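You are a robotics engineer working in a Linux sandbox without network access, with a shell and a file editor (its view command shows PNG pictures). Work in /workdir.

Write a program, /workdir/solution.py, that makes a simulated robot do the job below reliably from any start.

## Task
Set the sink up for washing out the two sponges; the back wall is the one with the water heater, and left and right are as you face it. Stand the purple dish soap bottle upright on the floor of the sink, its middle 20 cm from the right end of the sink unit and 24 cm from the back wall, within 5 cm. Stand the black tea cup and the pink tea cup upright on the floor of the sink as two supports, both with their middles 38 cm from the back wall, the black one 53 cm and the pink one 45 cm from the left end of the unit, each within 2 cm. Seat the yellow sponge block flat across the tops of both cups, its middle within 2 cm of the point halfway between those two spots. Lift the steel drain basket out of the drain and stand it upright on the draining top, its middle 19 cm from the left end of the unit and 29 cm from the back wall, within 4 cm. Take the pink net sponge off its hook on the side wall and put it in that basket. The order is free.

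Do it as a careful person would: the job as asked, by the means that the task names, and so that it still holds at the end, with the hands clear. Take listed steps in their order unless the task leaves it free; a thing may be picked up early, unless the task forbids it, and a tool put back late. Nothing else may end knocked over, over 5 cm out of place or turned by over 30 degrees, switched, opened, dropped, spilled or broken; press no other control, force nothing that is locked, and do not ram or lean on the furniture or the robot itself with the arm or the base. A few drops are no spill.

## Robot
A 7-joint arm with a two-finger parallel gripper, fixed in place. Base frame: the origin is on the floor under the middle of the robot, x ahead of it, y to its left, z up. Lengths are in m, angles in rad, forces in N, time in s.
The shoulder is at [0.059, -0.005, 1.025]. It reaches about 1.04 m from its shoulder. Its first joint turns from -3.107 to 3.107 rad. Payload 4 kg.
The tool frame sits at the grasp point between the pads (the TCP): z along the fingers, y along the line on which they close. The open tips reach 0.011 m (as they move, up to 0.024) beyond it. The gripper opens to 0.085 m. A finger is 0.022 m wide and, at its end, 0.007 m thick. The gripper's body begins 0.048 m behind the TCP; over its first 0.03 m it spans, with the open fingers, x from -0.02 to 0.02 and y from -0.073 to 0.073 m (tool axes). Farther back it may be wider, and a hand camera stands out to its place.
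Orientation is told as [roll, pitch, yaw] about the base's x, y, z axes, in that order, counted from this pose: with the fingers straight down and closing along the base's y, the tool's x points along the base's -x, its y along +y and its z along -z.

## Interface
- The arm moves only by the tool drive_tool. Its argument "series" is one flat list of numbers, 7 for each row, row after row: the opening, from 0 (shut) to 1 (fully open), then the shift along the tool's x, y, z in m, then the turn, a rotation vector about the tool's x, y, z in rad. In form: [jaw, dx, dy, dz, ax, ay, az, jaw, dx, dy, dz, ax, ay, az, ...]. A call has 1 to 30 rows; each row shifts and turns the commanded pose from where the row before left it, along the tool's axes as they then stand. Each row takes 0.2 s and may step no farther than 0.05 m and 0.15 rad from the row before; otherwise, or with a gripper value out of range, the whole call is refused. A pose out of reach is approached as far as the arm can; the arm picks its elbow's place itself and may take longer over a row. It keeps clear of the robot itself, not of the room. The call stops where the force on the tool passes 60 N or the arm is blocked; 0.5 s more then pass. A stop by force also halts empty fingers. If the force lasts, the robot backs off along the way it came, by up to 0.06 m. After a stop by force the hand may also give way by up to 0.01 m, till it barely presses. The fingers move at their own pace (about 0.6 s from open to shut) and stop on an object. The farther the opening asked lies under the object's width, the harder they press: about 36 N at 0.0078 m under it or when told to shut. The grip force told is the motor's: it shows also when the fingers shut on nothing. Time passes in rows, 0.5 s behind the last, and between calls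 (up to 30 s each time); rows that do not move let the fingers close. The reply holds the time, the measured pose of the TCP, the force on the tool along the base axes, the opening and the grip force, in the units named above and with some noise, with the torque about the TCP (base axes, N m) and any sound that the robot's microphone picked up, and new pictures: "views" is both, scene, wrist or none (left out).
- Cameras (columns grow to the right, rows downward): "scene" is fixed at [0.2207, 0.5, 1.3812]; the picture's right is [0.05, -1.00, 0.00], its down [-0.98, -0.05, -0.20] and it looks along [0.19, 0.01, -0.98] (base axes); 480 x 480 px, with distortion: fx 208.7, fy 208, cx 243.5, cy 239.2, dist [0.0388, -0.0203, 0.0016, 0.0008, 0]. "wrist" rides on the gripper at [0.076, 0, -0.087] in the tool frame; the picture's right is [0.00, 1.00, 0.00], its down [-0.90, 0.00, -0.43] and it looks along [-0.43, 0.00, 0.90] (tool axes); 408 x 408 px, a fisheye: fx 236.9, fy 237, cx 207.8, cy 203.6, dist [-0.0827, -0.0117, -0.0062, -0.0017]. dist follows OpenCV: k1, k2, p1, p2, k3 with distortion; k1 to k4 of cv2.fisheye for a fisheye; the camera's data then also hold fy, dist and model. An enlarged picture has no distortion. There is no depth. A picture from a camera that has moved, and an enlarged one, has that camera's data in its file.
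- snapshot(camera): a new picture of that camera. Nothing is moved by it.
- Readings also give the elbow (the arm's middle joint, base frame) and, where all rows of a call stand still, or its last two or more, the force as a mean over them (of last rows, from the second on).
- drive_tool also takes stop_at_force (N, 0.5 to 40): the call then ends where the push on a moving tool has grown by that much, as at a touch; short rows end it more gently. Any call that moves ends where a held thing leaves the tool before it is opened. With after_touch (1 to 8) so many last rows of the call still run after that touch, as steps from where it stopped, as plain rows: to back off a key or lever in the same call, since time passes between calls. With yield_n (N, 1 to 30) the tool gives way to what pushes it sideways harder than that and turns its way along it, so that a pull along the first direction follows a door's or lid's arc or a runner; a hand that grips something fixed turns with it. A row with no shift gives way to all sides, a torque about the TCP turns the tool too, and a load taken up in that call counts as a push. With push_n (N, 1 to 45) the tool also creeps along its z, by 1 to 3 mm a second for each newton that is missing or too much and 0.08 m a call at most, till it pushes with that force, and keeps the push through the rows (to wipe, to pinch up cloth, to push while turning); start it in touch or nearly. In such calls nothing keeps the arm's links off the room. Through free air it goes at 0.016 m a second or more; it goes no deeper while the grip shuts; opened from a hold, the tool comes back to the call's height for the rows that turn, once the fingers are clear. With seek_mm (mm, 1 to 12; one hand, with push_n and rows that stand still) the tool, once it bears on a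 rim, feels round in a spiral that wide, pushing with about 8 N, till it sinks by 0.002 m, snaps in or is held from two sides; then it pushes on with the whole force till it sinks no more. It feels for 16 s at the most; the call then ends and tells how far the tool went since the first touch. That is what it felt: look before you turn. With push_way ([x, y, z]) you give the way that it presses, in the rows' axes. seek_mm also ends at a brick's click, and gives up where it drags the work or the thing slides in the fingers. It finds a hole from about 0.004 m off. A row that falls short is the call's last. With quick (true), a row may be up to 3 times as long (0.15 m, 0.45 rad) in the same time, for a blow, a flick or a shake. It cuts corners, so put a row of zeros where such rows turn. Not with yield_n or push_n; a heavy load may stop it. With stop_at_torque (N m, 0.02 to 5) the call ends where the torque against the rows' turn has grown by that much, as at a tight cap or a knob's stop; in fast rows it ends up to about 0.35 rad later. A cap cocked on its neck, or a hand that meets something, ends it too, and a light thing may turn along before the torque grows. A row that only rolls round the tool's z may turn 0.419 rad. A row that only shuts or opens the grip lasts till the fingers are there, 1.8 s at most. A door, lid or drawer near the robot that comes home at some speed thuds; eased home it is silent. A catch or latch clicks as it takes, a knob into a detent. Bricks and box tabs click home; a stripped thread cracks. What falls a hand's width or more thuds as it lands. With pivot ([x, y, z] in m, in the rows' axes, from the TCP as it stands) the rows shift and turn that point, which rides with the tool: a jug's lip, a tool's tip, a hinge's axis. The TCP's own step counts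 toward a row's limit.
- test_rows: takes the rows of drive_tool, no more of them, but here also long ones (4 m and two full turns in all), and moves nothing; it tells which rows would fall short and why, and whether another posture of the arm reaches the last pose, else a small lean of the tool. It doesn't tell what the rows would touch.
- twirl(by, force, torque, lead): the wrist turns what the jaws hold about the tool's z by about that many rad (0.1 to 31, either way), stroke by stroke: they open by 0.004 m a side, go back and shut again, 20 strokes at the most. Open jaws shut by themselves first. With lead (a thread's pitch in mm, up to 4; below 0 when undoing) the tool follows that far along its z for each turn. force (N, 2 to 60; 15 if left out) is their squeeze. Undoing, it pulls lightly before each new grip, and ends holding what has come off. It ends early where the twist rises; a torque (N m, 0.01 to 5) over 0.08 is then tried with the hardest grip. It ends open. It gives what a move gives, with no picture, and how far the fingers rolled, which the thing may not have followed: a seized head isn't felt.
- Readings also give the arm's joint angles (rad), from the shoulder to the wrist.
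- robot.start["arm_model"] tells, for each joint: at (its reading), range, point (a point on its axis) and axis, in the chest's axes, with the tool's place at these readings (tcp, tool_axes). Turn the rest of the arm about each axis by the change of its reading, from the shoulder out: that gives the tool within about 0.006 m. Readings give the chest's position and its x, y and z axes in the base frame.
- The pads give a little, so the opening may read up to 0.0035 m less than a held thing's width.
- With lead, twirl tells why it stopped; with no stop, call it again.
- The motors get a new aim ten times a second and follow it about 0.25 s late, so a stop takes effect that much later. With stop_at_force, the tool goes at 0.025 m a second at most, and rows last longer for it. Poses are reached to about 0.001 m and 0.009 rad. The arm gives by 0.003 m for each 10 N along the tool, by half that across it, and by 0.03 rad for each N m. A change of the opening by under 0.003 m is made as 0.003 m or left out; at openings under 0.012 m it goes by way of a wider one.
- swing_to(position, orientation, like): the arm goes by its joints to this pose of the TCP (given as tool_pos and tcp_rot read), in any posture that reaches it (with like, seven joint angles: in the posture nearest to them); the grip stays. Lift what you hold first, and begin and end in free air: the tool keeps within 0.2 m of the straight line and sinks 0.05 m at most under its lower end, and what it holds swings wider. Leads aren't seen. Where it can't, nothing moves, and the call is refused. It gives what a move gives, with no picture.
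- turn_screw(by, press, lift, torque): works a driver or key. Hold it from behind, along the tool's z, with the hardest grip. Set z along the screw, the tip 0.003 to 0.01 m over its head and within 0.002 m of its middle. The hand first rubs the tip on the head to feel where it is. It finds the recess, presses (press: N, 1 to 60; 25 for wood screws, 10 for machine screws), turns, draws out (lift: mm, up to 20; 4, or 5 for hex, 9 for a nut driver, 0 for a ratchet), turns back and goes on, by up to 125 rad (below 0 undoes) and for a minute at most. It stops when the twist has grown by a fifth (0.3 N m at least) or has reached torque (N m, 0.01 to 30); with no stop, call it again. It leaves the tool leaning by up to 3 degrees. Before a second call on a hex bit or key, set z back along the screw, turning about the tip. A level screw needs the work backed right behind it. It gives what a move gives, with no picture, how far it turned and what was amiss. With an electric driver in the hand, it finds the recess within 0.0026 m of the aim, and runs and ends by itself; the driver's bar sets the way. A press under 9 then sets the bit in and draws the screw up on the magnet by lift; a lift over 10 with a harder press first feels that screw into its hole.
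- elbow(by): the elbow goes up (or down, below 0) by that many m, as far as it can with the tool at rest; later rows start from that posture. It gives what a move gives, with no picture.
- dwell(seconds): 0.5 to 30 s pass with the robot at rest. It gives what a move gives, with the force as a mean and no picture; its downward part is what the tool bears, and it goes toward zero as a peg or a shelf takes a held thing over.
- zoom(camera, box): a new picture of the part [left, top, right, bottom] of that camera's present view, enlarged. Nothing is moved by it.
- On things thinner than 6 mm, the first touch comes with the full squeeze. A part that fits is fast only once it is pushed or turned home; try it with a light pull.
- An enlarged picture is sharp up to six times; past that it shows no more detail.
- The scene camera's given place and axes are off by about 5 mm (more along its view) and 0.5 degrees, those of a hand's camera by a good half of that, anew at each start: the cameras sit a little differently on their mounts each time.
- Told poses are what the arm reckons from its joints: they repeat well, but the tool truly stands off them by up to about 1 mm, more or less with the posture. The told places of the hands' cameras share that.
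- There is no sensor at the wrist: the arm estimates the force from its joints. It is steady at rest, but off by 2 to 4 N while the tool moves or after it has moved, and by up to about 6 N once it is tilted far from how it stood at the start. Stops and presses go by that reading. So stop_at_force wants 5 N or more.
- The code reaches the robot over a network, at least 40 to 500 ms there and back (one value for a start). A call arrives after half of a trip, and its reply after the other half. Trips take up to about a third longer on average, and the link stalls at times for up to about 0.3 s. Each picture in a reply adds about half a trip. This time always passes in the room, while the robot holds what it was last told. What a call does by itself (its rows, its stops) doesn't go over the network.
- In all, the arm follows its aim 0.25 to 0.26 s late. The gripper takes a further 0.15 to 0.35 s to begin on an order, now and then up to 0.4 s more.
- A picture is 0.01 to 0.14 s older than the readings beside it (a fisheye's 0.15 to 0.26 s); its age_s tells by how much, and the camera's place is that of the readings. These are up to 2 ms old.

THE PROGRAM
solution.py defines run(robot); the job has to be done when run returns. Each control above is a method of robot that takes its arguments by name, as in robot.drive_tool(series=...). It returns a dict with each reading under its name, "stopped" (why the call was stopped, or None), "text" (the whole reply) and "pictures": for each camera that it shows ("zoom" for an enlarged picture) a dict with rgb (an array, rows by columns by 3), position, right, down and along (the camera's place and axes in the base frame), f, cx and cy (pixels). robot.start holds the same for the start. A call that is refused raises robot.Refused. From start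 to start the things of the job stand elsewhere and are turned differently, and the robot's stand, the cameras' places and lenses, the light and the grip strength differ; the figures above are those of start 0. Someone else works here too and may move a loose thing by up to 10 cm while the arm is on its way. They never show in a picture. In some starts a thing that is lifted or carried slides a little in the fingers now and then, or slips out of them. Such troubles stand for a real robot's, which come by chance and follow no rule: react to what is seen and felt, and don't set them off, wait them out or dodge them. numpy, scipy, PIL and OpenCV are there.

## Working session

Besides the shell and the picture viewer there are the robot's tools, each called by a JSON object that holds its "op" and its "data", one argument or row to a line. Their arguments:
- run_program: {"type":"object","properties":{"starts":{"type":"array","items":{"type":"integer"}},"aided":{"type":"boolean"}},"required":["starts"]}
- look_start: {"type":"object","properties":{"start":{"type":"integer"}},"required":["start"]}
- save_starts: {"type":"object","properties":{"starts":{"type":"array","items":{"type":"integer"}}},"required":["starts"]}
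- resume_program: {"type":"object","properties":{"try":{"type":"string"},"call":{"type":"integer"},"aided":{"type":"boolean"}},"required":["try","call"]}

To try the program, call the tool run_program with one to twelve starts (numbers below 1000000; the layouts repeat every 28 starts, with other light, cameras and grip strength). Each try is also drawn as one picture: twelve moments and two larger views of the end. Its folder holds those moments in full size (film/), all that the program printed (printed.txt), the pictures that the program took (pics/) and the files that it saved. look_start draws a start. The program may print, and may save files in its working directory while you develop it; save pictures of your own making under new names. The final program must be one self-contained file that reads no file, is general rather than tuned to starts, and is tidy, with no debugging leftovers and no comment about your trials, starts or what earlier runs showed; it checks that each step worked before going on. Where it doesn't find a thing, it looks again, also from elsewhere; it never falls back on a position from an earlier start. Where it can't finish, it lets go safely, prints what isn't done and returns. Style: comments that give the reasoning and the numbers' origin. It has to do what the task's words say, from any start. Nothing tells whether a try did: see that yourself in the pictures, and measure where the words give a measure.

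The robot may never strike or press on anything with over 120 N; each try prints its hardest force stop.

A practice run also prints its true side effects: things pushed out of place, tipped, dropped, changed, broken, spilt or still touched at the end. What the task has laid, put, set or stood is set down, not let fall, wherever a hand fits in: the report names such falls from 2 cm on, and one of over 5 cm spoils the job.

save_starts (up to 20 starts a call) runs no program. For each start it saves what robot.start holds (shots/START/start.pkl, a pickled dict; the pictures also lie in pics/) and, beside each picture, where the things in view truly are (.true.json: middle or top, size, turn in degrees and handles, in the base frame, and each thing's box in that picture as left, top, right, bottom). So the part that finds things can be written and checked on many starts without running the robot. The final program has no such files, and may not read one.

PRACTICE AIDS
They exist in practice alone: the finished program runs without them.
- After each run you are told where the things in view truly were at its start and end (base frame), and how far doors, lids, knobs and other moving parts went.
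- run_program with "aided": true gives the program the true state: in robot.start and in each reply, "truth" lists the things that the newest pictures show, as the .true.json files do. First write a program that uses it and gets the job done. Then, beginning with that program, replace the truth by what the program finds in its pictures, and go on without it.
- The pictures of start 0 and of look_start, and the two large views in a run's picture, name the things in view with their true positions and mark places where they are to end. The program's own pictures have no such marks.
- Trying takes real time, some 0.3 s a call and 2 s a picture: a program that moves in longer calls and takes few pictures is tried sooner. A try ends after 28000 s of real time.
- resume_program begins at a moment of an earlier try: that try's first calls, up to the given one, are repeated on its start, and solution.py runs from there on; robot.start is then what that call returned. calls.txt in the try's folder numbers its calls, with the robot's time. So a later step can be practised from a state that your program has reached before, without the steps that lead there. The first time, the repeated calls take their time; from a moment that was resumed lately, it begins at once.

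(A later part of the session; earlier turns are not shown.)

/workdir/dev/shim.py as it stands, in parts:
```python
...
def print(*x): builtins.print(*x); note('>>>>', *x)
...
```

```bash
cd /workdir && cat src/a_head.py src/b_view.py; cat dev/shim.py; cat dev/rep.py; ls runs | tail -20
```

```text
"""Sets the sink up for washing out the two sponges.

The program first finds the sink unit in its pictures and from then on works in the unit's frame:
the origin is on the room's floor under the middle of the bowl, x runs to the right, y towards
the back wall and z up. Poses are 4 x 4 matrices. Lengths are in m and angles in degrees, except
where the robot wants rad.

Each thing is looked for, looked at again from close by and between the open fingers, gripped,
checked in the hand, carried low, set down by touch and looked at once more. Whatever is then
not as the task asks is taken up again.
"""
import contextlib
import copy
import itertools

import cv2
import numpy as np
from numpy.linalg import inv
from scipy import ndimage, optimize
from scipy.spatial.transform import Rotation

# ------------------------------------------------------------------------------------------------
# The sink unit and the task. The unit's dimensions were triangulated from hand-camera pictures.
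# ------------------------------------------------------------------------------------------------
TOP_Z, FLOOR_Z = 0.80, 0.64                     # draining top and floor of the bowl
LEFT_END, RIGHT_END, BACK_WALL, FRONT_EDGE = -0.635, 0.354, 0.309, -0.243
BOWL_HALF, BOWL_CORNER = np.array([0.299, 0.203]), 0.108    # the rim, a rounded rectangle
DRAIN, DRAIN_RADIUS, FLANGE_RADIUS = np.array([0.002, 0.048]), 0.066, 0.085
DRAIN_SEAT_Z = 0.549                            # the basket's foot while it hangs in the drain

BOTTLE_SPOT = np.array([RIGHT_END - 0.20, BACK_WALL - 0.24, FLOOR_Z])
BLACK_SPOT = np.array([LEFT_END + 0.53, BACK_WALL - 0.38, FLOOR_Z])
PINK_SPOT = np.array([LEFT_END + 0.45, BACK_WALL - 0.38, FLOOR_Z])
BASKET_SPOT = np.array([LEFT_END + 0.19, BACK_WALL - 0.29, TOP_Z])


class Trouble(Exception):
    """A step did not work. The job goes on from what can then be seen."""


# ------------------------------------------------------------------------------------------------
# Geometry. Most of these work on whole arrays of points, angles or poses.
# ------------------------------------------------------------------------------------------------
X, Y, UP = np.eye(3)


def norm(vectors):
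    return np.linalg.norm(vectors, axis=-1)


def heading(degrees):
    """The level unit vector at that angle from x."""
    a = np.radians(degrees)
    return np.stack([np.cos(a), np.sin(a), np.zeros_like(a)], -1)


def bearing(vector):
    return np.degrees(np.arctan2(vector[..., 1], vector[..., 0]))


def wrapped(degrees):
    return (degrees + 180) % 360 - 180


def shift(vector):
    result = np.tile(np.eye(4), (*np.shape(vector)[:-1], 1, 1))
    result[..., :3, 3] = vector
    return result


def turn(axis, degrees=1.0):
    """The turn about axis by degrees times the axis's length."""
    vectors = np.radians(degrees)[..., None] * axis
    result = shift(0 * vectors)
    result[..., :3, :3] = Rotation.from_rotvec(vectors.reshape(-1, 3)).as_matrix().reshape(
        *vectors.shape, 3)
    return result


def turn_of(pose):
    """A pose's rotation vector, in degrees."""
    return Rotation.from_matrix(pose[..., :3, :3]).as_rotvec(degrees=True)


def placed(pose, points):
    """Points (n by 3) of a pose's own frame, in the frame that the pose is given in."""
    return points @ np.swapaxes(pose[..., :3, :3], -1, -2) + pose[..., None, :3, 3]


def past_corner(a, b):
    """The signed distance from a convex edge, given those from the two faces that meet in it."""
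    return np.hypot(np.maximum(a, 0), np.maximum(b, 0)) + np.minimum(np.maximum(a, b), 0)


def outside(points, half, corner):
    """How far the points lie outside a rounded rectangle about the origin, seen from above."""
    return past_corner(np.abs(points[..., 0]) - half[0] + corner,
                       np.abs(points[..., 1]) - half[1] + corner) - corner


def inside_bowl(points):
    return -outside(points, BOWL_HALF, BOWL_CORNER)


def ground_z(points):
    return np.where(inside_bowl(points) > 0, FLOOR_Z, TOP_Z)



# ------------------------------------------------------------------------------------------------
# Pictures
# ------------------------------------------------------------------------------------------------
class View:
    """A picture with its camera placed in a working frame (a pose in the base frame)."""

    def __init__(self, picture, frame, gap=None):
        """gap is the gripper's opening if the picture is the hand camera's, else None."""
        self.picture, self.gap = picture, gap
        self.position = (picture["position"] - frame[:3, 3]) @ frame[:3, :3]
        self.axes = np.array([picture[k] for k in ("right", "down", "along")]) @ frame[:3, :3]
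        self.focal = np.array([picture["f"], picture.get("fy", picture["f"])])
        self.centre = np.array([picture["cx"], picture["cy"]])
        self.fisheye = picture.get("model") == "fisheye"
        self.dist = np.array(picture.get("dist", np.zeros(5)), float)
        rgb = cv2.GaussianBlur(picture["rgb"].astype(np.float32), (0, 0), 0.7)
        self.clear = self._clear_pixels(rgb.shape[:2])
        clear = self.clear > 0
        # Logarithms make edges and colours independent of brightness; the 10 tames dark grain.
        self.log = np.log(rgb + 10)
        # Steel and tiles are grey and fill most of any picture, so the median is the colour cast.
        chroma = self.log[..., [0, 2]] - self.log[..., [1]]
        self.red, blue = np.moveaxis(chroma - np.median(chroma[clear], 0), -1, 0)
        self.light, self.edges = self.log.mean(-1), edges_of(self.log, clear)
        # The bottle's blue is 0.6, the block's -0.52 and the net's red 0.3. Reflections in the
        # steel mostly have less than half of that; the wooden floor is red too, but lacks blue.
        self.colours = {"purple": ramp(blue, 0.18, 0.4), "yellow": ramp(-blue, 0.2, 0.42),
                        "pink": ramp(self.red, 0.1, 0.22) * (np.abs(blue - 0.07) < 0.17)}

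    def _clear_pixels(self, shape):
        """1 where the picture shows the room well, 0 on the gripper and on the dark corners."""
        clear = np.ones(shape, np.float32)
        if self.fisheye:
            rows, cols = np.indices(shape)
            clear *= ramp(np.hypot(cols - self.centre[0], rows - self.centre[1]), 222, 175)
            # One half of the gripper's outline in this camera, with a margin for the camera's
            # mounting; the finger moves 1930 px for each metre that it closes.
            x = 1930 * self.gap / 2
            half = [(0, 334), (x - 32, 334), (x - 10, 280), (x - 10, 226), (x + 26, 226),
                    (x + 56, 274), (205, 274), (205, 408), (0, 408)]
            for side in (-1, 1):
                outline = [(self.centre[0] + side * max(a, 0), b) for a, b in half]
                cv2.fillPoly(clear, [np.int32(outline)], 0)
        return clear

    def project(self, points):
        """Pixels (column, row) of points; off the picture for those outside the lens's field."""
        x, y, z = np.moveaxis((points - self.position) @ self.axes.T, -1, 0)
        r = np.hypot(x, y) + 1e-9
        angle, k = np.arctan2(r, z), self.dist
        if self.fisheye:
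            t = np.minimum(angle, 1.25)
            scale = t * np.polyval([*k[::-1], 1], t * t) / r
            flat = np.stack([x * scale, y * scale], -1)
        else:
            s = np.tan(np.minimum(angle, 1.05))
            a, b = x * s / r, y * s / r
            scale = np.polyval([k[4], k[1], k[0], 1], s * s)
            flat = np.stack([a * scale + 2 * k[2] * a * b + k[3] * (s * s + 2 * a * a),
                             b * scale + 2 * k[3] * a * b + k[2] * (s * s + 2 * b * b)], -1)
        return flat * self.focal + self.centre

    def sample(self, image, points):
        """The image's values where the points show; 0 off the picture."""
        return looked_up(image, self.project(points))

    def sees(self, points, pixels):
        """1 for points that are in the clear part of the picture and not behind the bowl's rim."""
        sight = points - self.position
        to_rim = (TOP_Z - self.position[2]) / np.minimum(sight[..., 2:], -1e-6)
        hidden = (points[..., 2] < TOP_Z - 0.02) & (inside_bowl(self.position + sight * to_rim) < 0)
        return looked_up(self.clear, pixels) * (~hidden | (self.position[2] < TOP_Z))

    def contrast(self, image, here, there):
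        """A cue: by how much, up to 1, the image is higher here than there, and which are seen."""
        a, b = self.project(here), self.project(there)
        seen = self.sees(here, a) * looked_up(self.clear, b)
        return np.clip(looked_up(image, a) - looked_up(image, b), -1, 1) * seen, seen

    def trace(self, points, tangents):
        """A cue: how well, up to 1, an edge runs along a curve's points, and which are seen."""
        pixels = self.project(points)
        way = (self.project(points + 0.001 * tangents) - pixels) @ [1, 1j]
        seen = self.sees(points, pixels)
        found = looked_up(self.edges.real, pixels) + 1j * looked_up(self.edges.imag, pixels)
        return -(found * np.exp(-2j * np.angle(way))).real * seen, seen

    def outline(self, points, offsets):
        """The outlines of convex bodies (..., n, 3) as seen from here, widened by each of the
        offsets: points in space (..., offset, 48, 3), and the outline's direction at them."""
        middle = points.mean(-2, keepdims=True)
        sight = middle - self.position
        distance = norm(sight)[..., None]
        across = np.cross(sight, self.axes[0])
        axes = np.concatenate([across, np.cross(sight, across), sight], -2)
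        axes /= norm(axes)[..., None]
        local = (points - self.position) @ np.swapaxes(axes, -1, -2)
        flat = local[..., :2] * distance / np.maximum(local[..., 2:], 0.01)
        # In each direction the outline is where the first of the body's tangents is met.
        normals, rays = (heading(np.arange(n) * 360 / n)[:, :2] for n in (96, 48))
        slant = np.maximum(rays @ normals.T, 1e-3)
        lengths = (flat @ normals.T).max(-2)[..., None, :] / slant
        outward = normals[lengths.argmin(-1)]
        rim = (lengths.min(-1)[..., None] * rays)[..., None, :, :]
        rim = rim + np.reshape(offsets, (-1, 1, 1)) * outward[..., None, :, :]
        return (middle[..., None, :, :] + rim @ axes[..., None, :2, :],
                (outward[..., ::-1] * [-1, 1]) @ axes[..., :2, :])

    def without(self, things):
        """This view with what those things cover left out."""
        view = copy.copy(self)
        view.clear = self.clear.copy()
        for thing in things:
            if (thing.middle - self.position) @ self.axes[2] > 0.03:
                cv2.fillPoly(view.clear, [np.int32(self.project(c)) for c in thing.cover(self)], 0)
        return view


def ramp(values, low, high):
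    return np.clip((values - low) / (high - low), 0, 1)


def looked_up(image, pixels):
    rows = pixels.reshape(-1, *pixels.shape[-2:]).astype(np.float32)
    values = [cv2.remap(np.asarray(image, np.float32), rows[i:i + 30000], None, cv2.INTER_LINEAR)
              for i in range(0, len(rows), 30000)]      # OpenCV takes no more rows at once
    return np.concatenate(values).reshape(*pixels.shape[:-1], *image.shape[2:])


def plane_grid(middle, half, step):
    """A level grid of points around middle: rows run along y, columns along x."""
    nx, ny = np.round(np.broadcast_to(half, 2) / step).astype(int)
    x, y = np.meshgrid(np.arange(-nx, nx + 1) * step, np.arange(-ny, ny + 1) * step)
    return np.stack([x, y, 0 * x], -1) + middle


def edges_of(log_image, seen):
    """An image's edges as complex numbers with twice the angle of their normal.

    So light-to-dark and dark-to-light count alike: on steel either may show. The size saturates
    at 1, so that one highlight cannot outvote a whole faint outline.
    """
    gy, gx = np.gradient(log_image, axis=(0, 1))
    power = (gx * gx + gy * gy).mean(-1)
    faint = 2 * np.median(power[seen]) + 1e-4 if seen.any() else 1
    return ((gx + 1j * gy) ** 2).mean(-1) / (power + faint) * seen


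def edges_on_grid(view, grid):
    """The edges of the picture as laid onto a level grid, and where the grid is in view."""
    seen = ndimage.binary_erosion(view.sample(view.clear > 0, grid) > 0.99, iterations=2)
    return edges_of(cv2.GaussianBlur(view.sample(view.log, grid), (0, 0), 0.9), seen), 1.0 * seen


def circle(radius, middle=(0, 0), count=72):
    """Points on a circle and the angles of its normals there."""
    angles = np.arange(count) * 360 / count
    return heading(angles)[:, :2] * radius + middle, angles


def outline_votes(edges, outline, step):
    """For each grid point, the mean agreement of the edges with the outline laid there."""
    points, normals = outline
    reach = int(np.abs(points).max() / step) + 2
    kernel = np.zeros((2 * reach + 1,) * 2, complex)
    cells = tuple(np.round(points[:, ::-1] / step).astype(int).T + reach)
    np.add.at(kernel, cells, np.exp(2j * np.radians(normals)) / len(points))
    return sum(cv2.filter2D(np.float32(part(edges)), -1, np.float32(part(kernel)),
                            borderType=cv2.BORDER_CONSTANT) for part in (np.real, np.imag))


def climb(score, steps, halvings=4):
    """Pattern search from 0 for the numbers with the highest score, which takes rows of them."""
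    count = len(steps)
    pairs = [a + sign * b for a, b in itertools.combinations(np.eye(count), 2) for sign in (-1, 1)]
    moves = np.array([*np.eye(count), *pairs]) * steps
    moves, best = np.vstack([np.zeros(count), moves, -moves]), np.zeros(count)
    for _ in range(halvings + 1):
        for _ in range(12):
            values = score(best + moves)
            best = best + moves[values.argmax()]
            if values.argmax() == 0:
                break
        moves = moves / 2
    return best, values.max()


# ------------------------------------------------------------------------------------------------
# Finding the sink unit
# ------------------------------------------------------------------------------------------------
def sink_outlines(yaw):
    """Outlines of the unit turned by yaw: the bowl's rim with the front edge, and the drain."""
    straight = BOWL_HALF - BOWL_CORNER
    arcs, normals = circle(BOWL_CORNER, count=68)
    points, normals = [arcs + np.sign(arcs) * straight], [normals]
    along, across = (np.arange(-h, h, 0.01) for h in straight)
    for y, xs in ((BOWL_HALF[1], along), (-BOWL_HALF[1], along),
                  (FRONT_EDGE, np.arange(LEFT_END, RIGHT_END, 0.015))):
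        points.append(np.column_stack([xs, 0 * xs + y]))
        normals.append(0 * xs + 90)
    for x in (BOWL_HALF[0], -BOWL_HALF[0]):
        points.append(np.column_stack([0 * across + x, across]))
        normals.append(0 * across)
    spin = turn(UP, yaw)[:2, :2]
    return [(p @ spin.T, n + yaw) for p, n in ((np.vstack(points), np.hstack(normals)),
                                               circle(FLANGE_RADIUS, DRAIN))]


# Each outline's level and weight: the rim is the longer one, the drain tells front from back.
SINK_LEVELS, SINK_WEIGHTS = (TOP_Z, FLOOR_Z), (0.7, 0.3)


def guess_sink(views):
    """The unit's pose, to a centimetre or two, from views in the base frame."""
    step = 0.008
    grids = [plane_grid(UP * z, 1.3, step) for z in SINK_LEVELS]    # the arm's reach and more
    edges = [sum(edges_on_grid(view, grid)[0] for view in views) for grid in grids]
    guesses = []
    for yaw in range(0, 360, 2):
        votes = sum(weight * outline_votes(level, outline, step)
                    for weight, level, outline in zip(SINK_WEIGHTS, edges, sink_outlines(yaw)))
        votes[grids[0] @ heading(yaw + 90) < -FRONT_EDGE] = 0       # the robot stands before it
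        cell = np.unravel_index(votes.argmax(), votes.shape)
        guesses.append((votes[cell], shift(grids[0][cell] * [1, 1, 0]) @ turn(UP, yaw)))
    return max(guesses, key=lambda guess: guess[0])[1]


def fit_sink(view):
    """The unit's pose in a view's frame, which is nearly its own, and how well it fits (to 1)."""
    def poses(rows):
        return shift(rows * [1, 1, 0]) @ turn(UP, rows[..., 2])

    def score(rows):
        total, frames = 0, poses(rows)
        for weight, z, (points, normals) in zip(SINK_WEIGHTS, SINK_LEVELS, sink_outlines(0)):
            points = placed(frames, np.column_stack([points, np.full(len(points), z)]))
            total += weight * view.trace(points, heading(normals + 90 + rows[:, 2:]))[0].mean(1)
        return total

    shifts = np.arange(-7, 8) * 0.003       # as far as guess_sink may be off
    rows = np.array(list(itertools.product(shifts, shifts, range(-4, 5))))
    start = rows[score(rows).argmax()]
    change, value = climb(lambda changes: score(start + changes), [0.002, 0.002, 0.5], 2)
    return poses(start + change), value


# ==== development shim ====
import builtins, pickle, traceback, time as _time
np.set_printoptions(precision=4, suppress=True, linewidth=220)
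_out = open('out.txt', 'w')
def note(*x): builtins.print(*x, file=_out, flush=True)
def print(*x): builtins.print(*x); note('>>>>', *x)
_G = dict(log=[], truth={}, tag='start', true_frame=None, job=None)
_NAMES = {'soap bottle': 'dish soap bottle', 'pink cup': 'tea cup', 'black cup': 'tea cup', 'drain basket': 'drain basket', 'net sponge': 'net sponge', 'yellow sponge': 'kitchen sponge'}
def true_poses(name, truth, F):
    out = []
    for t in truth or []:
        if t['name'] != _NAMES[name]: continue
        c = placed(inv(F), np.array([t['centre']]))[0]; yaw0 = bearing(F[:3, 0])
        if 'corners' in t:
            k = np.array(t['corners']); e = k[1] - k[0] if norm(k[1] - k[0]) > norm(k[2] - k[1]) else k[2] - k[1]
            P = shift(c - UP * .015) @ turn(UP, bearing(e) - yaw0)
        else:
            yaw = 0 if 'cup' in name else t['yaw'] - yaw0
            z = t['foot_top_z'][0] + (.002 if 'net' in name else 0)
            if 'net' in name and z > 1.05: c = c + [.005, 0, 0]
            P = shift([c[0], c[1], z]) @ turn(UP, yaw)
        out.append((P, t))
    return out
class _Robot:
    def __init__(s, r): s.r = r; s.start = r.start; s.Refused = r.Refused; s.n = 0
    def __getattr__(s, k):
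        def call(**kw):
            r = getattr(s.r, k)(**kw); s.n += 1; job = _G['job']; a = job.arm
            if k in ('snapshot', 'zoom'):
                p = dict(list(r['pictures'].values())[0])
                _G['log'].append(dict(picture=p, gap=a.gap, frame=a.frame, true_frame=_G['true_frame'], hand=a.hand, truth=r.get('truth'), tag=_G['tag'], call=s.n,
                    held=job.hold.thing.name if job.hold else None, in_hand=job.hold and job.hold.pose, poses={t.name: t.pose for t in job.things}))
                _G['truth'] = r.get('truth'); note('  #%d look %d' % (s.n, len(_G['log']) - 1), _G['tag'])
                if job.hold and r.get('truth'):
                    for P, t in true_poses(job.hold.thing.name, r['truth'], a.frame):
                        if norm(P[:3, 3] - a.hand[:3, 3]) < .2: note('      held truth: centre-tcp', placed(inv(a.frame), np.array([t['centre']]))[0] - a.hand[:3, 3], 'tilt', t.get('tilt'), 'yaw', t.get('yaw'), t.get('foot_top_z'))
            elif 'tool_pos' in r:
                old = a.reply; a.reply = r
                note('  #%d %s t=%.0f' % (s.n, k, r['time_s']), hand_numbers(a.hand).round(3), 'gap', r['finger_gap'], r['grasp_force'], 'F', np.round(r['wrist_force'], 1), 'q', np.round(r['joint angles'], 1), 'el %.2f' % ((placed(inv(a.frame), np.array([r['elbow']]))[0] - a.shoulder) @ heading(bearing(backed(a.hand, .31)[:3, 3] - a.shoulder) + 90)), (r['stopped'] or '')[:70], *[l for l in r['text'].split('\n') if 'sound' in l or 'heard' in l])
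                E = placed(inv(a.frame), np.array([r['elbow']]))[0]; W = backed(a.hand, .31)[:3, 3]
                c = (room_distance(E + np.linspace(0, 1, 8)[:, None] * (W - E)) - .05).min()
                if c < .06 and a.frame[0, 3]: note('      ARM NEAR %.3f' % c, 'elbow', E.round(2), 'wrist', W.round(2))
                a.reply = old
            return r
        return call
def _wrap(cls, name):
    f = getattr(cls, name)
    def g(self, *a, **k):
        who = next((x.name for x in a if isinstance(x, Thing)), self.hold.thing.name if getattr(self, 'hold', None) else '')
        old = _G['tag']; _G['tag'] = name + ':' + who; note(name, who)
        try: return f(self, *a, **k)
        finally: _G['tag'] = old
    setattr(cls, name, g)
for _n in ('survey', 'move', 'pick', 'close_in', 'lift', 'carry', 'set_down', 'let_go', 'search', 'put_aside', 'check_supports', 'find_unit'):
    if hasattr(Job, _n): _wrap(Job, _n)
_loc = Job.locate
def _locate(self, thing, view, slack=0.0):
    _G['scores'] = []; ok = _loc(self, thing, view, slack); sc = _G['scores']; err = ''
    if ok and _G['truth'] and _G['true_frame'] is not None:
        W = inv(_G['true_frame']) @ self.arm.frame @ thing.pose
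        c = [P for P, t in true_poses(thing.name, _G['truth'], _G['true_frame'])]
        if c:
            P = min(c, key=lambda P: norm((P - W)[:3, 3])); e = (W - P)[:3, 3] * 1000
            err = 'err %s %.0f%s' % (e.round(), 0 if 'cup' in thing.name else (bearing(W[:3, 0]) - bearing(P[:3, 0]) + 90) % 180 - 90, ' BIGERR' if norm(e) > 25 else '')
        else: err = 'NOT IN TRUTH'
    if ok or not slack or max(sc, default=0) > .3:
        note('   %s %s' % ('at' if ok else 'unseen', thing.name), *([thing.pose[:3, 3].round(3), bearing(thing.pose[:3, 0]).round(), 'tilt %.0f' % tilt_of(thing.pose)] if ok else []), 'scores', np.round(sc[:1], 2), np.round(sorted(sc[1:])[::-1][:3], 2), err)
    return ok
Job.locate = _locate
_si = Thing.sightings
def _sightings(self, view):
    r = _si(self, view); _G['scores'] = [x[1] for x in r]; return r
Thing.sightings = _sightings
_up = Hold.update
def _update(self, hand, view):
    _up(self, hand, view); note('   slide', (hand[:3, :3] @ (self.pose - self.first_pose)[:3, 3] * 1000).round())
Hold.update = _update
_fs = fit_sink
def fit_sink(view):
    r = _fs(view); F = _G['job'].arm.frame @ r[0]; note('   sink score %.2f' % r[1], F[:2, 3], bearing(F[:3, 0]).round(2), 'err', None if _G['true_frame'] is None else ((inv(_G['true_frame']) @ F)[:2, 3] * 1000).round()); return r
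def run(robot):
    r = _Robot(robot); job = _G['job'] = Job(r)
    b = [t for t in robot.start.get('truth') or [] if t['name'] == 'sink bowl']
    if b: _G['true_frame'] = shift([*b[0]['top'][:2], 0]) @ turn(UP, -45)
    t0 = _time.process_time()
    try:
        if 'before_run' in globals(): before_run(job)
        else: job.run()
    except Exception:
        print(traceback.format_exc()[-900:])
    finally:
        note('cpu', _time.process_time() - t0); pickle.dump(_G['log'], open('log.pkl', 'wb'))
import sys,glob,re,pickle,numpy as np
for f in sorted(glob.glob('/workdir/runs/%s*/out.txt'%sys.argv[1]),key=lambda f:(f.split('/')[-2][:3],int(f.split('/')[-2].split('start')[1]))):
    L=open(f).read().split('\n'); print('==',f.split('/')[-2], [l for l in L if l.startswith('cpu')][0][:7], 'swings',sum('swing_to' in l for l in L),'elbow',sum(' elbow t' in l for l in L),'searches',sum(l.startswith('search') for l in L),'close_ins',sum(l.startswith('close_in') for l in L),
      'max el %.2f'%max(abs(float(x)) for l in L for x in re.findall(r' el (\S+)',l) if 'swing' not in l), ([""]+[l.split("score")[1][:5]+l.split("err")[1] for l in L if "sink score" in l])[-1])
    tag=''
    for i,l in enumerate(L):
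        if l and not l.startswith(' ') and not l.startswith('>'): tag=l
        if 'ARM NEAR' in l or 'BIGERR' in l or 'NOT IN TRUTH' in l or l.startswith('>>>>') or 'blocked' in l or ('unseen' in l and not tag.startswith('survey') and not tag.startswith('search')) or 'sound' in l: print('  ',i+1,tag[:22],'|',re.sub(r'gap.* q \[.*?\]','',l.strip())[:130])
    if len(sys.argv)>2:
        for i,l in enumerate(L):
            if re.search(sys.argv[2],l): print('  ',i+1,l.strip()[:150])
023_start29
024_start30
024_start31
024_start32
024_start33
025_start30
026_start30
027_start30
028_start30
029_start34
029_start35
029_start36
029_start37
029_start38
029_start39
029_start40
029_start41
030_start41
031_start30
032_start41
```

```bash
cd /workdir && grep -h "left the tool" runs/*/out.txt | head -5 | cut -c1-220; grep -n "#" runs/029_start36/out.txt | grep -v look | sed 's/gap.*q \[/q [/' | awk '{print}' | sed -n 1,400p | grep -n -E "q \[ ?(2\.[0-9]|3\.)|swing|short" | head -60 | cut -c1-200
```

```text
move [ 0.15 -0.1   1.1 ] err [0.0575 0.0122 0.0506] rot err 0.008 F [ 1.2728 -0.2828 -1.    ] gap 0.0377 0.1 q [3.058, -0.737, 1.784, 1.548, 1.663, 1.943, -1.967] elb [ 0.1004 -0.3578  1.341 ] stopped in row 3: the held 
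stopped in row 3: the held thing left the tool; the commanded pose is now the measured one
  #73 drive_tool t=140 [ 0.002  0.046  0.68  20.422 -0.117 21.314] gap 0.0 31.6 F [-2.8 -0.4  0.6] q [ 0.8  1.   0.3  1.7 -1.3  0.4  0.1] stopped in row 6: the held thing left the tool; the commanded pose is 
  #189 drive_tool t=315 [ 0.219 -0.067  1.203 10.968 56.9    1.039] gap 0.0376 0.0 F [ 1.2 -1.4  1.1] q [ 0.8  0.3  0.1  1.5  1.   1.3 -1.6] el 0.01 stopped in row 5: the held thing left the tool; the commanded pose is 
  #45 drive_tool t=100 [ -0.32   -0.086   0.902 165.95   24.694  -0.107] gap 0.0 26.2 F [-1.2  0.7 -0.6] q [ 1.   0.5 -0.2  1.7 -0.4  0.7  1.3] el -0.03 stopped in row 6: the held thing left the tool; the commanded pose 
1:3:  #1 swing_to t=8 [ -0.15   -0.17    1.08  180.085  -0.057   0.115] q [ 0.6  0.  -0.2  1.7  0.   1.4  1.6] el -0.01 
15:32:  #19 drive_tool t=52 [ -0.355  -0.052   1.036 131.24   43.146   0.829] q [ 3.  -0.2  1.9  2.1 -0.6  0.3  1. ] el -0.06 
16:33:  #20 drive_tool t=55 [ -0.384  -0.049   1.026 139.241  42.284   0.093] q [ 3.1 -0.5  1.6  2.1  0.7  0.4 -0.1] el -0.18 
17:34:  #21 drive_tool t=56 [ -0.383  -0.049   1.026 139.241  42.284   0.093] q [ 3.1 -0.6  1.6  2.1  0.8  0.4 -0.2] el -0.19 
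18:35:  #22 elbow t=57 [ -0.383  -0.049   1.026 139.197  42.284  -0.   ] q [ 3.1 -0.5  1.6  2.1  0.7  0.4 -0.1] el -0.18 
19:36:  #23 elbow t=58 [ -0.383  -0.049   1.026 139.241  42.284   0.093] q [ 3.1 -0.5  1.6  2.1  0.7  0.4 -0.1] el -0.18 
20:37:  #24 drive_tool t=61 [ -0.266  -0.109   1.052 159.884  21.314  -0.273] q [ 2.9 -0.7  1.3  1.8  0.6  1.2  0.4] el -0.24 
21:38:  #25 elbow t=64 [ -0.267  -0.109   1.052 159.791  21.199  -0.164] q [ 3.  -0.2  2.1  1.8 -0.2  1.1  1.2] el -0.05 
22:39:  #26 drive_tool t=66 [ -0.15   -0.17    1.08  179.82    0.229   0.115] q [ 2.6 -0.1  1.8  1.7  0.1  1.4  1.5] el -0.03 
23:45:  #28 drive_tool t=70 [ -0.32   -0.096   1.035 166.251  23.09   -0.217] q [ 3.1 -0.6  1.6  1.8  0.3  1.   0.7] el -0.18 
24:46:  #29 drive_tool t=72 [ -0.323  -0.094   1.035 165.928  23.606  -0.378] q [ 3.1 -0.6  1.6  1.8  0.3  1.   0.7] el -0.18 
25:47:  #30 elbow t=73 [ -0.323  -0.094   1.035 165.904  23.492  -0.486] q [ 3.1 -0.6  1.6  1.8  0.3  1.   0.7] el -0.18 
26:50:  #31 elbow t=74 [ -0.322  -0.094   1.035 165.928  23.491  -0.378] q [ 3.1 -0.6  1.6  1.8  0.3  1.   0.7] el -0.18 
27:51:  #32 drive_tool t=75 [ -0.335  -0.092   1.041 161.768  24.695  -0.752] q [ 3.1 -0.6  1.6  1.8  0.4  1.   0.5] el -0.20 
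28:52:  #33 drive_tool t=77 [ -0.323  -0.094   1.035 165.844  23.607  -0.756] q [ 3.1 -0.6  1.6  1.8  0.4  1.   0.6] el -0.19 
29:53:  #34 elbow t=78 [ -0.323  -0.094   1.035 165.821  23.492  -0.865] q [ 3.1 -0.6  1.6  1.8  0.3  1.   0.7] el -0.18 
30:54:  #35 elbow t=79 [ -0.323  -0.094   1.035 165.844  23.607  -0.756] q [ 3.1 -0.6  1.6  1.8  0.3  1.   0.7] el -0.18 
31:55:  #36 drive_tool t=82 [ -0.149  -0.17    1.08  180.049   0.229   0.172] q [ 2.7 -0.5  1.4  1.7  0.5  1.5  1. ] el -0.17 
32:56:  #37 elbow t=84 [ -0.15   -0.169   1.08  180.049   0.229   0.172] q [ 2.6 -0.2  1.6  1.7  0.2  1.4  1.4] el -0.06 
33:62:  #39 drive_tool t=88 [ -0.352  -0.11    1.072 148.629  21.314  -0.109] q [ 3.1 -0.4  1.6  1.8  0.3  1.   0.3] el -0.14 
34:63:  #40 drive_tool t=92 [ -0.279  -0.114   1.047 169.117  17.017  -0.667] q [ 3.  -0.6  1.5  1.8  0.4  1.2  0.6] el -0.20 
35:64:  #41 elbow t=94 [ -0.278  -0.114   1.047 169.099  17.189  -0.778] q [ 3.1 -0.3  2.   1.8  0.   1.1  1.1] el -0.09 
36:65:  #42 drive_tool t=97 [ -0.358  -0.113   1.055 141.146  22.231  -0.272] q [ 3.1 -0.3  1.6  1.8  0.3  0.9  0.2] el -0.11 
37:66:  #43 drive_tool t=100 [ -0.278  -0.113   1.048 168.81   17.533  -0.777] q [ 3.  -0.6  1.5  1.8  0.4  1.2  0.7] el -0.19 
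38:67:  #44 elbow t=102 [ -0.278  -0.114   1.048 168.792  17.533  -0.888] q [ 3.1 -0.3  2.   1.8 -0.   1.1  1.1] el -0.08 
39:68:  #45 drive_tool t=104 [ -0.15   -0.17    1.08  180.106   0.115  -0.172] q [ 2.6 -0.1  1.8  1.7  0.1  1.4  1.5] el -0.02 
40:74:  #47 drive_tool t=109 [ -0.328  -0.142   1.074 135.107  14.668  -0.168] q [ 3.  -0.1  1.7  1.8  0.   1.1  0.4] el -0.03 
41:75:  #48 drive_tool t=110 [ -0.365  -0.137   1.073 125.475  18.507  -0.166] q [ 3.1 -0.2  1.6  1.8  0.2  1.  -0.1] el -0.06 
42:76:  #49 drive_tool t=112 [ -0.366  -0.137   1.073 125.457  18.507  -0.276] q [ 3.1 -0.2  1.6  1.8  0.2  1.  -0.1] el -0.07 
43:77:  #50 elbow t=113 [ -0.366  -0.137   1.073 125.457  18.507  -0.276] q [ 3.1 -0.2  1.6  1.8  0.2  1.  -0.1] el -0.07 
```

```bash
cd /workdir && sed -n 1,36p runs/029_start36/out.txt | cut -c1-200; sed -n 76,130p runs/029_start36/out.txt | cut -c1-200; python - <<'E'
import glob,re,numpy as np
for f in sorted(glob.glob('/workdir/runs/02[2-9]*/out.txt')):
    Q=np.array([[float(x) for x in m.split()] for m in re.findall(r' q \[(.*?)\]',open(f).read())])
    if len(Q): print(f.split('/')[-2],len(Q),Q.min(0),Q.max(0))
E
```

```text
find_unit 
   sink score 0.65 [0.5169 0.2436] -44.38 err [-3. -2.]
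  #1 swing_to t=8 [ -0.15   -0.17    1.08  180.085  -0.057   0.115] gap 0.0851 0.2 F [ 1.8 -1.2  0.2] q [ 0.6  0.  -0.2  1.7  0.   1.4  1.6] el -0.01 
  #2 drive_tool t=11 [ -0.1    -0.19    1.06  135.037  13.579  -0.112] gap 0.0851 0.0 F [ 1.6 -2.8 -1.6] q [ 0.4 -0.1  0.   1.9 -0.2  1.2  1.3] el -0.00 
  #3 drive_tool t=14 [-0.05  -0.21   1.04  89.585 26.872  0.106] gap 0.0851 0.2 F [ 1.8 -1.9 -0.5] q [ 0.3 -0.3  0.1  2.2 -0.3  0.8  0.8] el -0.01 
  #4 look 0 find_unit:
   sink score 0.73 [0.5172 0.2489] -44.63 err [-6.  2.]
survey 
  #5 drive_tool t=17 [-0.05  -0.21   1.041 90.037 26.929  0.   ] gap 0.0851 0.1 F [ 2.  -1.  -1.3] q [ 0.3 -0.3  0.1  2.2 -0.3  0.8  0.8] el -0.01 
  #6 look 1 survey:
   at pink cup [-0.341 -0.1    0.8  ] 8.0 tilt 0 scores [0.66] [0.2  0.12 0.1 ] err [-4.  2.  0.] 0
   unseen black cup scores [0.05] [0.37 0.36 0.23] 
   at drain basket [-0.001  0.049  0.549] 20.0 tilt 0 scores [0.13] [0.7  0.35 0.35] err [-10.   2.   0.] 0
   at yellow sponge [ 0.128 -0.078  0.64 ] 0.0 tilt 0 scores [0.21] [0.72 0.17] err [-1.  5.  0.] -0
  #7 drive_tool t=22 [ -0.331  -0.122   1.07  140.293  29.966  -0.364] gap 0.0851 0.0 F [ 0.8 -2.4 -1.5] q [ 0.7 -0.  -0.3  1.9 -0.4  0.8  0.9] el -0.00 
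  #8 look 2 survey:
   at soap bottle [-0.507 -0.014  0.8  ] 156.0 tilt 0 scores [0.76] [] err [-6.  1.  0.] 7
   at black cup [-0.526 -0.11   0.8  ] -4.0 tilt 0 scores [0.67] [0.26 0.17 0.17] err [-5. -0.  0.] 0
  #9 drive_tool t=26 [-0.125 -0.105  1.11  74.602 47.499 -0.435] gap 0.0851 0.1 F [ 2.5  0.6 -1.9] q [-0.  -0.4 -0.6  2.2 -0.2  0.4 -0. ] el 0.13 
  #10 elbow t=28 [-0.125 -0.106  1.109 74.659 47.499 -0.435] gap 0.0851 0.1 F [ 2.5 -0.9 -2.5] q [ 0.2 -0.3 -0.5  2.2  0.   0.4 -0.3] el 0.10 
  #11 drive_tool t=32 [-0.018 -0.101  1.131 42.492 57.182 -0.516] gap 0.0851 0.0 F [ 2.9 -0.5 -1.7] q [-0.3 -0.2 -1.1  2.1  0.9  0.6 -1.5] el 0.11 
  #12 elbow t=33 [-0.018 -0.102  1.13  42.544 57.183 -0.59 ] gap 0.0851 0.0 F [ 4.  -1.6 -0.2] q [-0.1 -0.2 -1.   2.1  1.   0.7 -1.6] el 0.08 
  #13 drive_tool t=36 [ 0.09  -0.101  1.151  9.857 67.897  0.441] gap 0.0851 0.0 F [ 3.6 -2.1 -0.4] q [ 0.1  0.4 -1.   1.9  1.4  1.6 -2.2] el -0.10 
  #14 elbow t=39 [ 0.09  -0.101  1.15   9.837 67.897  0.386] gap 0.0851 0.2 F [ 4.  -1.8 -0.2] q [ 0.2  0.4 -1.   1.9  1.4  1.6 -2.2] el -0.10 
  #15 look 3 survey:
   at net sponge [ 0.331 -0.08   1.097] 0.0 tilt 0 scores [0.78] [] err [-6. -1.  5.] -5
move soap bottle
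pick soap bottle
  #16 elbow t=43 [ 0.09  -0.101  1.15   9.837 67.897  0.386] gap 0.0851 0.1 F [ 4.  -1.9 -0.2] q [ 0.2  0.4 -1.   1.9  1.4  1.6 -2.2] el -0.10 
  #17 drive_tool t=47 [-0.183 -0.071  1.085 82.492 51.568 -0.737] gap 0.0851 0.0 F [ 1.2 -1.6 -0.6] q [ 0.4 -0.2 -0.6  2.3  0.8  0.3 -1.1] el 0.05 
  #18 drive_tool t=49 [ -0.265  -0.063   1.069 106.782  45.55    0.134] gap 0.0851 0.0 F [ 1.7 -1.5 -0.8] q [ 1.5 -0.1  0.4  2.2  0.   0.3  0. ] el -0.03 
  #19 drive_tool t=52 [ -0.355  -0.052   1.036 131.24   43.146   0.829] gap 0.0851 0.0 F [-1.9 -1.7 -2. ] q [ 3.  -0.2  1.9  2.1 -0.6  0.3  1. ] el -0.06 
  #20 drive_tool t=55 [ -0.384  -0.049   1.026 139.241  42.284   0.093] gap 0.0851 0.0 F [-0.9 -2.6 -1. ] q [ 3.1 -0.5  1.6  2.1  0.7  0.4 -0.1] el -0.18 
  #21 drive_tool t=56 [ -0.383  -0.049   1.026 139.241  42.284   0.093] gap 0.0851 0.1 F [-0.7 -2.  -0.1] q [ 3.1 -0.6  1.6  2.1  0.8  0.4 -0.2] el -0.19 
  #22 elbow t=57 [ -0.383  -0.049   1.026 139.197  42.284  -0.   ] gap 0.0851 0.1 F [-0.6 -1.9 -0.7] q [ 3.1 -0.5  1.6  2.1  0.7  0.4 -0.1] el -0.18 
  #23 elbow t=58 [ -0.383  -0.049   1.026 139.241  42.284   0.093] gap 0.0851 0.1 F [-0.6 -2.  -0.7] q [ 3.1 -0.5  1.6  2.1  0.7  0.4 -0.1] el -0.18 
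  #49 drive_tool t=112 [ -0.366  -0.137   1.073 125.457  18.507  -0.276] gap 0.0851 0.0 F [ 0.9 -0.5 -1.8] q [ 3.1 -0.2  1.6  1.8  0.2  1.  -0.1] el -0.07 
  #50 elbow t=113 [ -0.366  -0.137   1.073 125.457  18.507  -0.276] gap 0.0851 0.1 F [ 0.9 -0.5 -1.9] q [ 3.1 -0.2  1.6  1.8  0.2  1.  -0.1] el -0.07 
  #51 drive_tool t=116 [-0.05  -0.21   1.039 89.964 26.986  0.159] gap 0.0851 0.1 F [ 1.2 -0.9 -2.1] q [ 1.8 -0.7  0.8  2.2  0.7  1.1 -0.5] el -0.27 
  #52 elbow t=120 [-0.051 -0.21   1.039 90.065 26.986  0.106] gap 0.0851 0.1 F [ 1.6  0.1 -0.9] q [ 0.7 -0.3  0.4  2.2 -0.1  0.8  0.5] el -0.06 
  #53 look 7 search:soap bottle
   unseen soap bottle scores [0.18] [0.21 0.21 0.17] 
  #54 drive_tool t=124 [ -0.329  -0.12    1.07  140.026  29.794  -0.104] gap 0.0851 0.1 F [ 2.  -1.  -1.3] q [ 1.1 -0.   0.1  1.9 -0.4  0.8  0.9] el -0.01 
  #55 look 8 search:soap bottle
   at soap bottle [-0.506 -0.013  0.8  ] 149.0 tilt 0 scores [0.76] [0.75 0.51 0.5 ] err [-5.  2.  0.] 0
move soap bottle
pick soap bottle
  #56 drive_tool t=127 [ -0.45   -0.046   1.003 148.693  40.107   0.095] gap 0.0851 0.0 F [-1.7  0.2 -0.2] q [ 1.1  0.3 -0.   1.9 -0.9  0.5  1.4] el -0.01 
close_in soap bottle
  #57 look 9 close_in:soap bottle
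   at soap bottle [-0.503 -0.012  0.8  ] 145.0 tilt 0 scores [0.58] [0.59] err [-3.  3.  0.] -4
   unseen pink cup scores [0.25] [0.32 0.18 0.17] 
   at black cup [-0.526 -0.11   0.8  ] -4.0 tilt 0 scores [0.59] [0.59 0.34 0.2 ] err [-5. -0.  0.] 0
  #58 drive_tool t=131 [ -0.473  -0.033   0.967 145.276  39.935   0.143] gap 0.0851 0.0 F [ 0.4 -0.3 -0.9] q [ 1.1  0.4 -0.1  1.9 -1.   0.4  1.4] el -0.02 
  #59 look 10 close_in:soap bottle
   at soap bottle [-0.503 -0.013  0.8  ] 151.0 tilt 0 scores [0.6] [0.6] err [-2.  2.  0.] 2
   unseen pink cup scores [0.] [0.32 0.16 0.16] 
   at black cup [-0.526 -0.11   0.8  ] -4.0 tilt 0 scores [0.39] [0.28 0.28 0.09] err [-5. -0.  0.] 0
  #60 drive_tool t=134 [ -0.496  -0.016   0.933 150.605  40.279   0.143] gap 0.0851 0.1 F [-0.5 -0.3 -1.6] q [ 1.1  0.5 -0.2  1.9 -1.   0.4  1.6] el -0.04 
  #61 look 11 close_in:soap bottle
   at soap bottle [-0.503 -0.013  0.8  ] 149.0 tilt 0 scores [0.48] [0.19 0.12] err [-2.  3.  0.] 0
   unseen pink cup scores [0.] [0.3  0.21 0.2 ] 
   at black cup [-0.526 -0.11   0.8  ] -4.0 tilt 0 scores [0.4] [0.2  0.18 0.18] err [-5. -0.  0.] 0
  #62 drive_tool t=138 [ -0.497  -0.017   0.933 150.698  40.279   0.095] gap 0.0403 40.8 F [ 0.3 -1.2 -1.7] q [ 1.1  0.5 -0.2  1.9 -1.   0.4  1.6] el -0.04 
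  #63 look 12 pick:soap bottle
lift soap bottle
  #64 drive_tool t=140 [ -0.497  -0.017   0.973 150.719  40.279   0.143] gap 0.0403 40.6 F [-1.1 -1.3 -3.7] q [ 1.2  0.4 -0.1  1.8 -0.9  0.5  1.4] el -0.01 
  #65 look 13 lift:soap bottle
      held truth: centre-tcp [-0.0035  0.0021 -0.0384] tilt 0 yaw -74.0 [0.84, 1.029]
   slide [-0.  0.  0.]
carry soap bottle
  #66 drive_tool t=144 [ -0.358  -0.01    0.973 142.005  41.433  -1.737] gap 0.0403 40.9 F [ 1.2 -0.8 -3.1] q [ 0.8  0.3 -0.1  2.  -1.1  0.5  1.7] el -0.02 
  #67 drive_tool t=146 [ -0.223  -0.011   0.948 132.49   41.371  -1.127] gap 0.0403 40.8 F [-0.7 -1.1 -4. ] q [ 0.6  0.3 -0.   2.1 -1.3  0.6  2. ] el -0.01 
  #68 drive_tool t=149 [ -0.098  -0.007   0.89  124.557  41.197  -0.565] gap 0.0403 40.6 F [ 0.3 -0.7 -4.6] q [ 0.3  0.5  0.   2.1 -1.4  0.6  2.3] el -0.00 
  #69 drive_tool t=152 [  0.029   0.015   0.842 115.99   40.394  -0.522] gap 0.0403 40.2 F [ 0.4 -0.8 -3.9] q [ 0.2  0.7  0.1  1.9 -1.4  0.7  2.3] el 0.02 
  #70 drive_tool t=154 [  0.156   0.061   0.813 106.546  40.223   0.666] gap 0.0403 40.5 F [ 0.4 -2.1 -4.6] q [ 0.1  0.9  0.2  1.6 -1.3  0.8  2.1] el 0.03 
  #71 look 14 carry:soap bottle
      held truth: centre-tcp [-0.0009  0.0032 -0.0388] tilt 1 yaw -118.0 [0.679, 0.869]
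   slide [-0.  0. -1.]
set_down soap bottle
  #72 drive_tool t=156 [  0.156   0.062   0.813 106.752  40.222   0.095] gap 0.0403 40.1 F [ 0.7 -1.5 -4.7] q [ 0.1  0.9  0.2  1.6 -1.3  0.8  2.1] el 0.03 
  #73 drive_tool t=161 [  0.157   0.061   0.774 106.638  40.222   0.095] gap 0.0403 40.4 F [ 0.8 -1.6 -2.3] q [ 0.1  0.9  0.2  1.6 -1.4  0.7  2.2] el 0.03 stopped in row 20: the force on the tool chan
let_go soap bottle
  #74 drive_tool t=163 [  0.157   0.061   0.773 106.825  40.623  -0.   ] gap 0.0851 0.0 F [ 1.3 -0.5 -1.7] q [ 0.1  1.   0.2  1.6 -1.4  0.7  2.2] el 0.03 
  #75 drive_tool t=165 [  0.174   0.005   0.842 106.668  40.623  -0.095] gap 0.0851 0.1 F [ 0.2 -1.9 -0.6] q [ 0.   0.8  0.2  1.7 -1.3  0.8  2.2] el 0.03 
  #76 look 15 move:soap bottle
   at soap bottle [0.154 0.069 0.64 ] 107.0 tilt 0 scores [0.63] [0.63] err [-2.  4.  0.] 0
move pink cup
pick pink cup
  #77 drive_tool t=170 [ -0.064  -0.05    0.895 139.473  32.773  -0.204] gap 0.0851 0.0 F [ 0.  -0.7 -1.5] q [ 0.4  0.5  0.2  2.  -0.9  0.9  2.1] el 0.02 
  #78 drive_tool t=172 [ -0.301  -0.106   0.941 173.231  25.21   -0.   ] gap 0.0851 0.2 F [ 0.1 -1.3 -0.9] q [ 0.9  0.3  0.   1.9 -0.6  0.9  1.8] el -0.00 
022_start29 4 [ 2.   0.6  1.   2.  -0.6  0.5 -0.2] [ 2.   0.6  1.   2.  -0.6  0.5 -0.2]
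023_start29 15 [-0.2  0.3 -1.   1.4 -0.9  0.3 -1.6] [1.9 0.7 1.  2.1 0.4 1.5 1.6]
024_start30 434 [-0.2 -0.5 -1.4  1.5 -2.  -0.2 -2.4] [2.3 1.5 1.3 2.3 1.4 1.7 3.1]
024_start31 116 [ 0.1 -0.1 -1.1  1.1 -1.4  0.1 -2. ] [1.5 1.2 1.1 2.1 1.4 1.5 2.4]
024_start32 117 [-0.1 -0.2 -1.3  1.3 -1.7  0.1 -2.2] [1.8 1.1 1.3 2.2 1.4 1.8 2.6]
024_start33 122 [ 0.  -0.2 -1.2  1.2 -1.6  0.2 -2.1] [1.6 1.2 1.  2.1 1.4 1.6 2.6]
025_start30 436 [-0.5 -0.4 -1.4  1.  -2.  -1.6 -3. ] [2.2 1.4 1.3 2.4 2.9 1.7 2.9]
026_start30 314 [-0.2 -0.3 -1.1  1.1 -2.   0.1 -2.4] [2.1 1.2 1.2 2.3 1.  1.7 2.7]
027_start30 63 [-0.2 -0.3 -1.1  1.6 -1.1  0.2 -2.2] [1.7 1.2 0.4 2.3 1.  1.3 2.6]
028_start30 138 [-0.2 -0.4 -1.1  1.4 -2.   0.2 -2.2] [2.1 1.2 1.3 2.3 0.9 1.4 2.6]
029_start34 119 [ 0.  -0.2 -1.3  1.3 -1.6  0.2 -2.2] [1.7 1.1 1.2 2.2 1.4 1.8 2.5]
029_start35 113 [ 0.1 -0.3 -1.1  1.1 -1.8  0.1 -2.2] [1.7 1.1 1.1 2.2 1.3 1.7 2.6]
029_start36 146 [-0.3 -0.7 -1.1  1.4 -2.   0.2 -2.2] [3.1 1.1 2.1 2.3 1.4 1.6 2.7]
029_start37 114 [ 0.  -0.1 -1.1  1.  -1.7  0.3 -2. ] [1.6 1.2 1.  2.1 1.3 1.5 2.5]
029_start38 116 [-0.3 -0.4 -1.2  1.4 -1.9  0.1 -2.2] [1.8 1.1 1.  2.3 1.4 1.8 2.7]
029_start39 116 [ 0.  -0.1 -1.3  0.8 -1.4  0.2 -2. ] [1.5 1.2 1.  2.1 1.3 1.4 2.3]
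029_start40 113 [-0.2 -0.2 -1.3  1.3 -1.7  0.  -2.2] [1.8 1.1 1.3 2.2 1.5 1.8 2.6]
029_start41 201 [-1.8 -0.3 -2.9  1.2 -2.1 -1.5 -2.2] [1.8 1.2 0.9 2.3 1.9 1.6 2.8]
```

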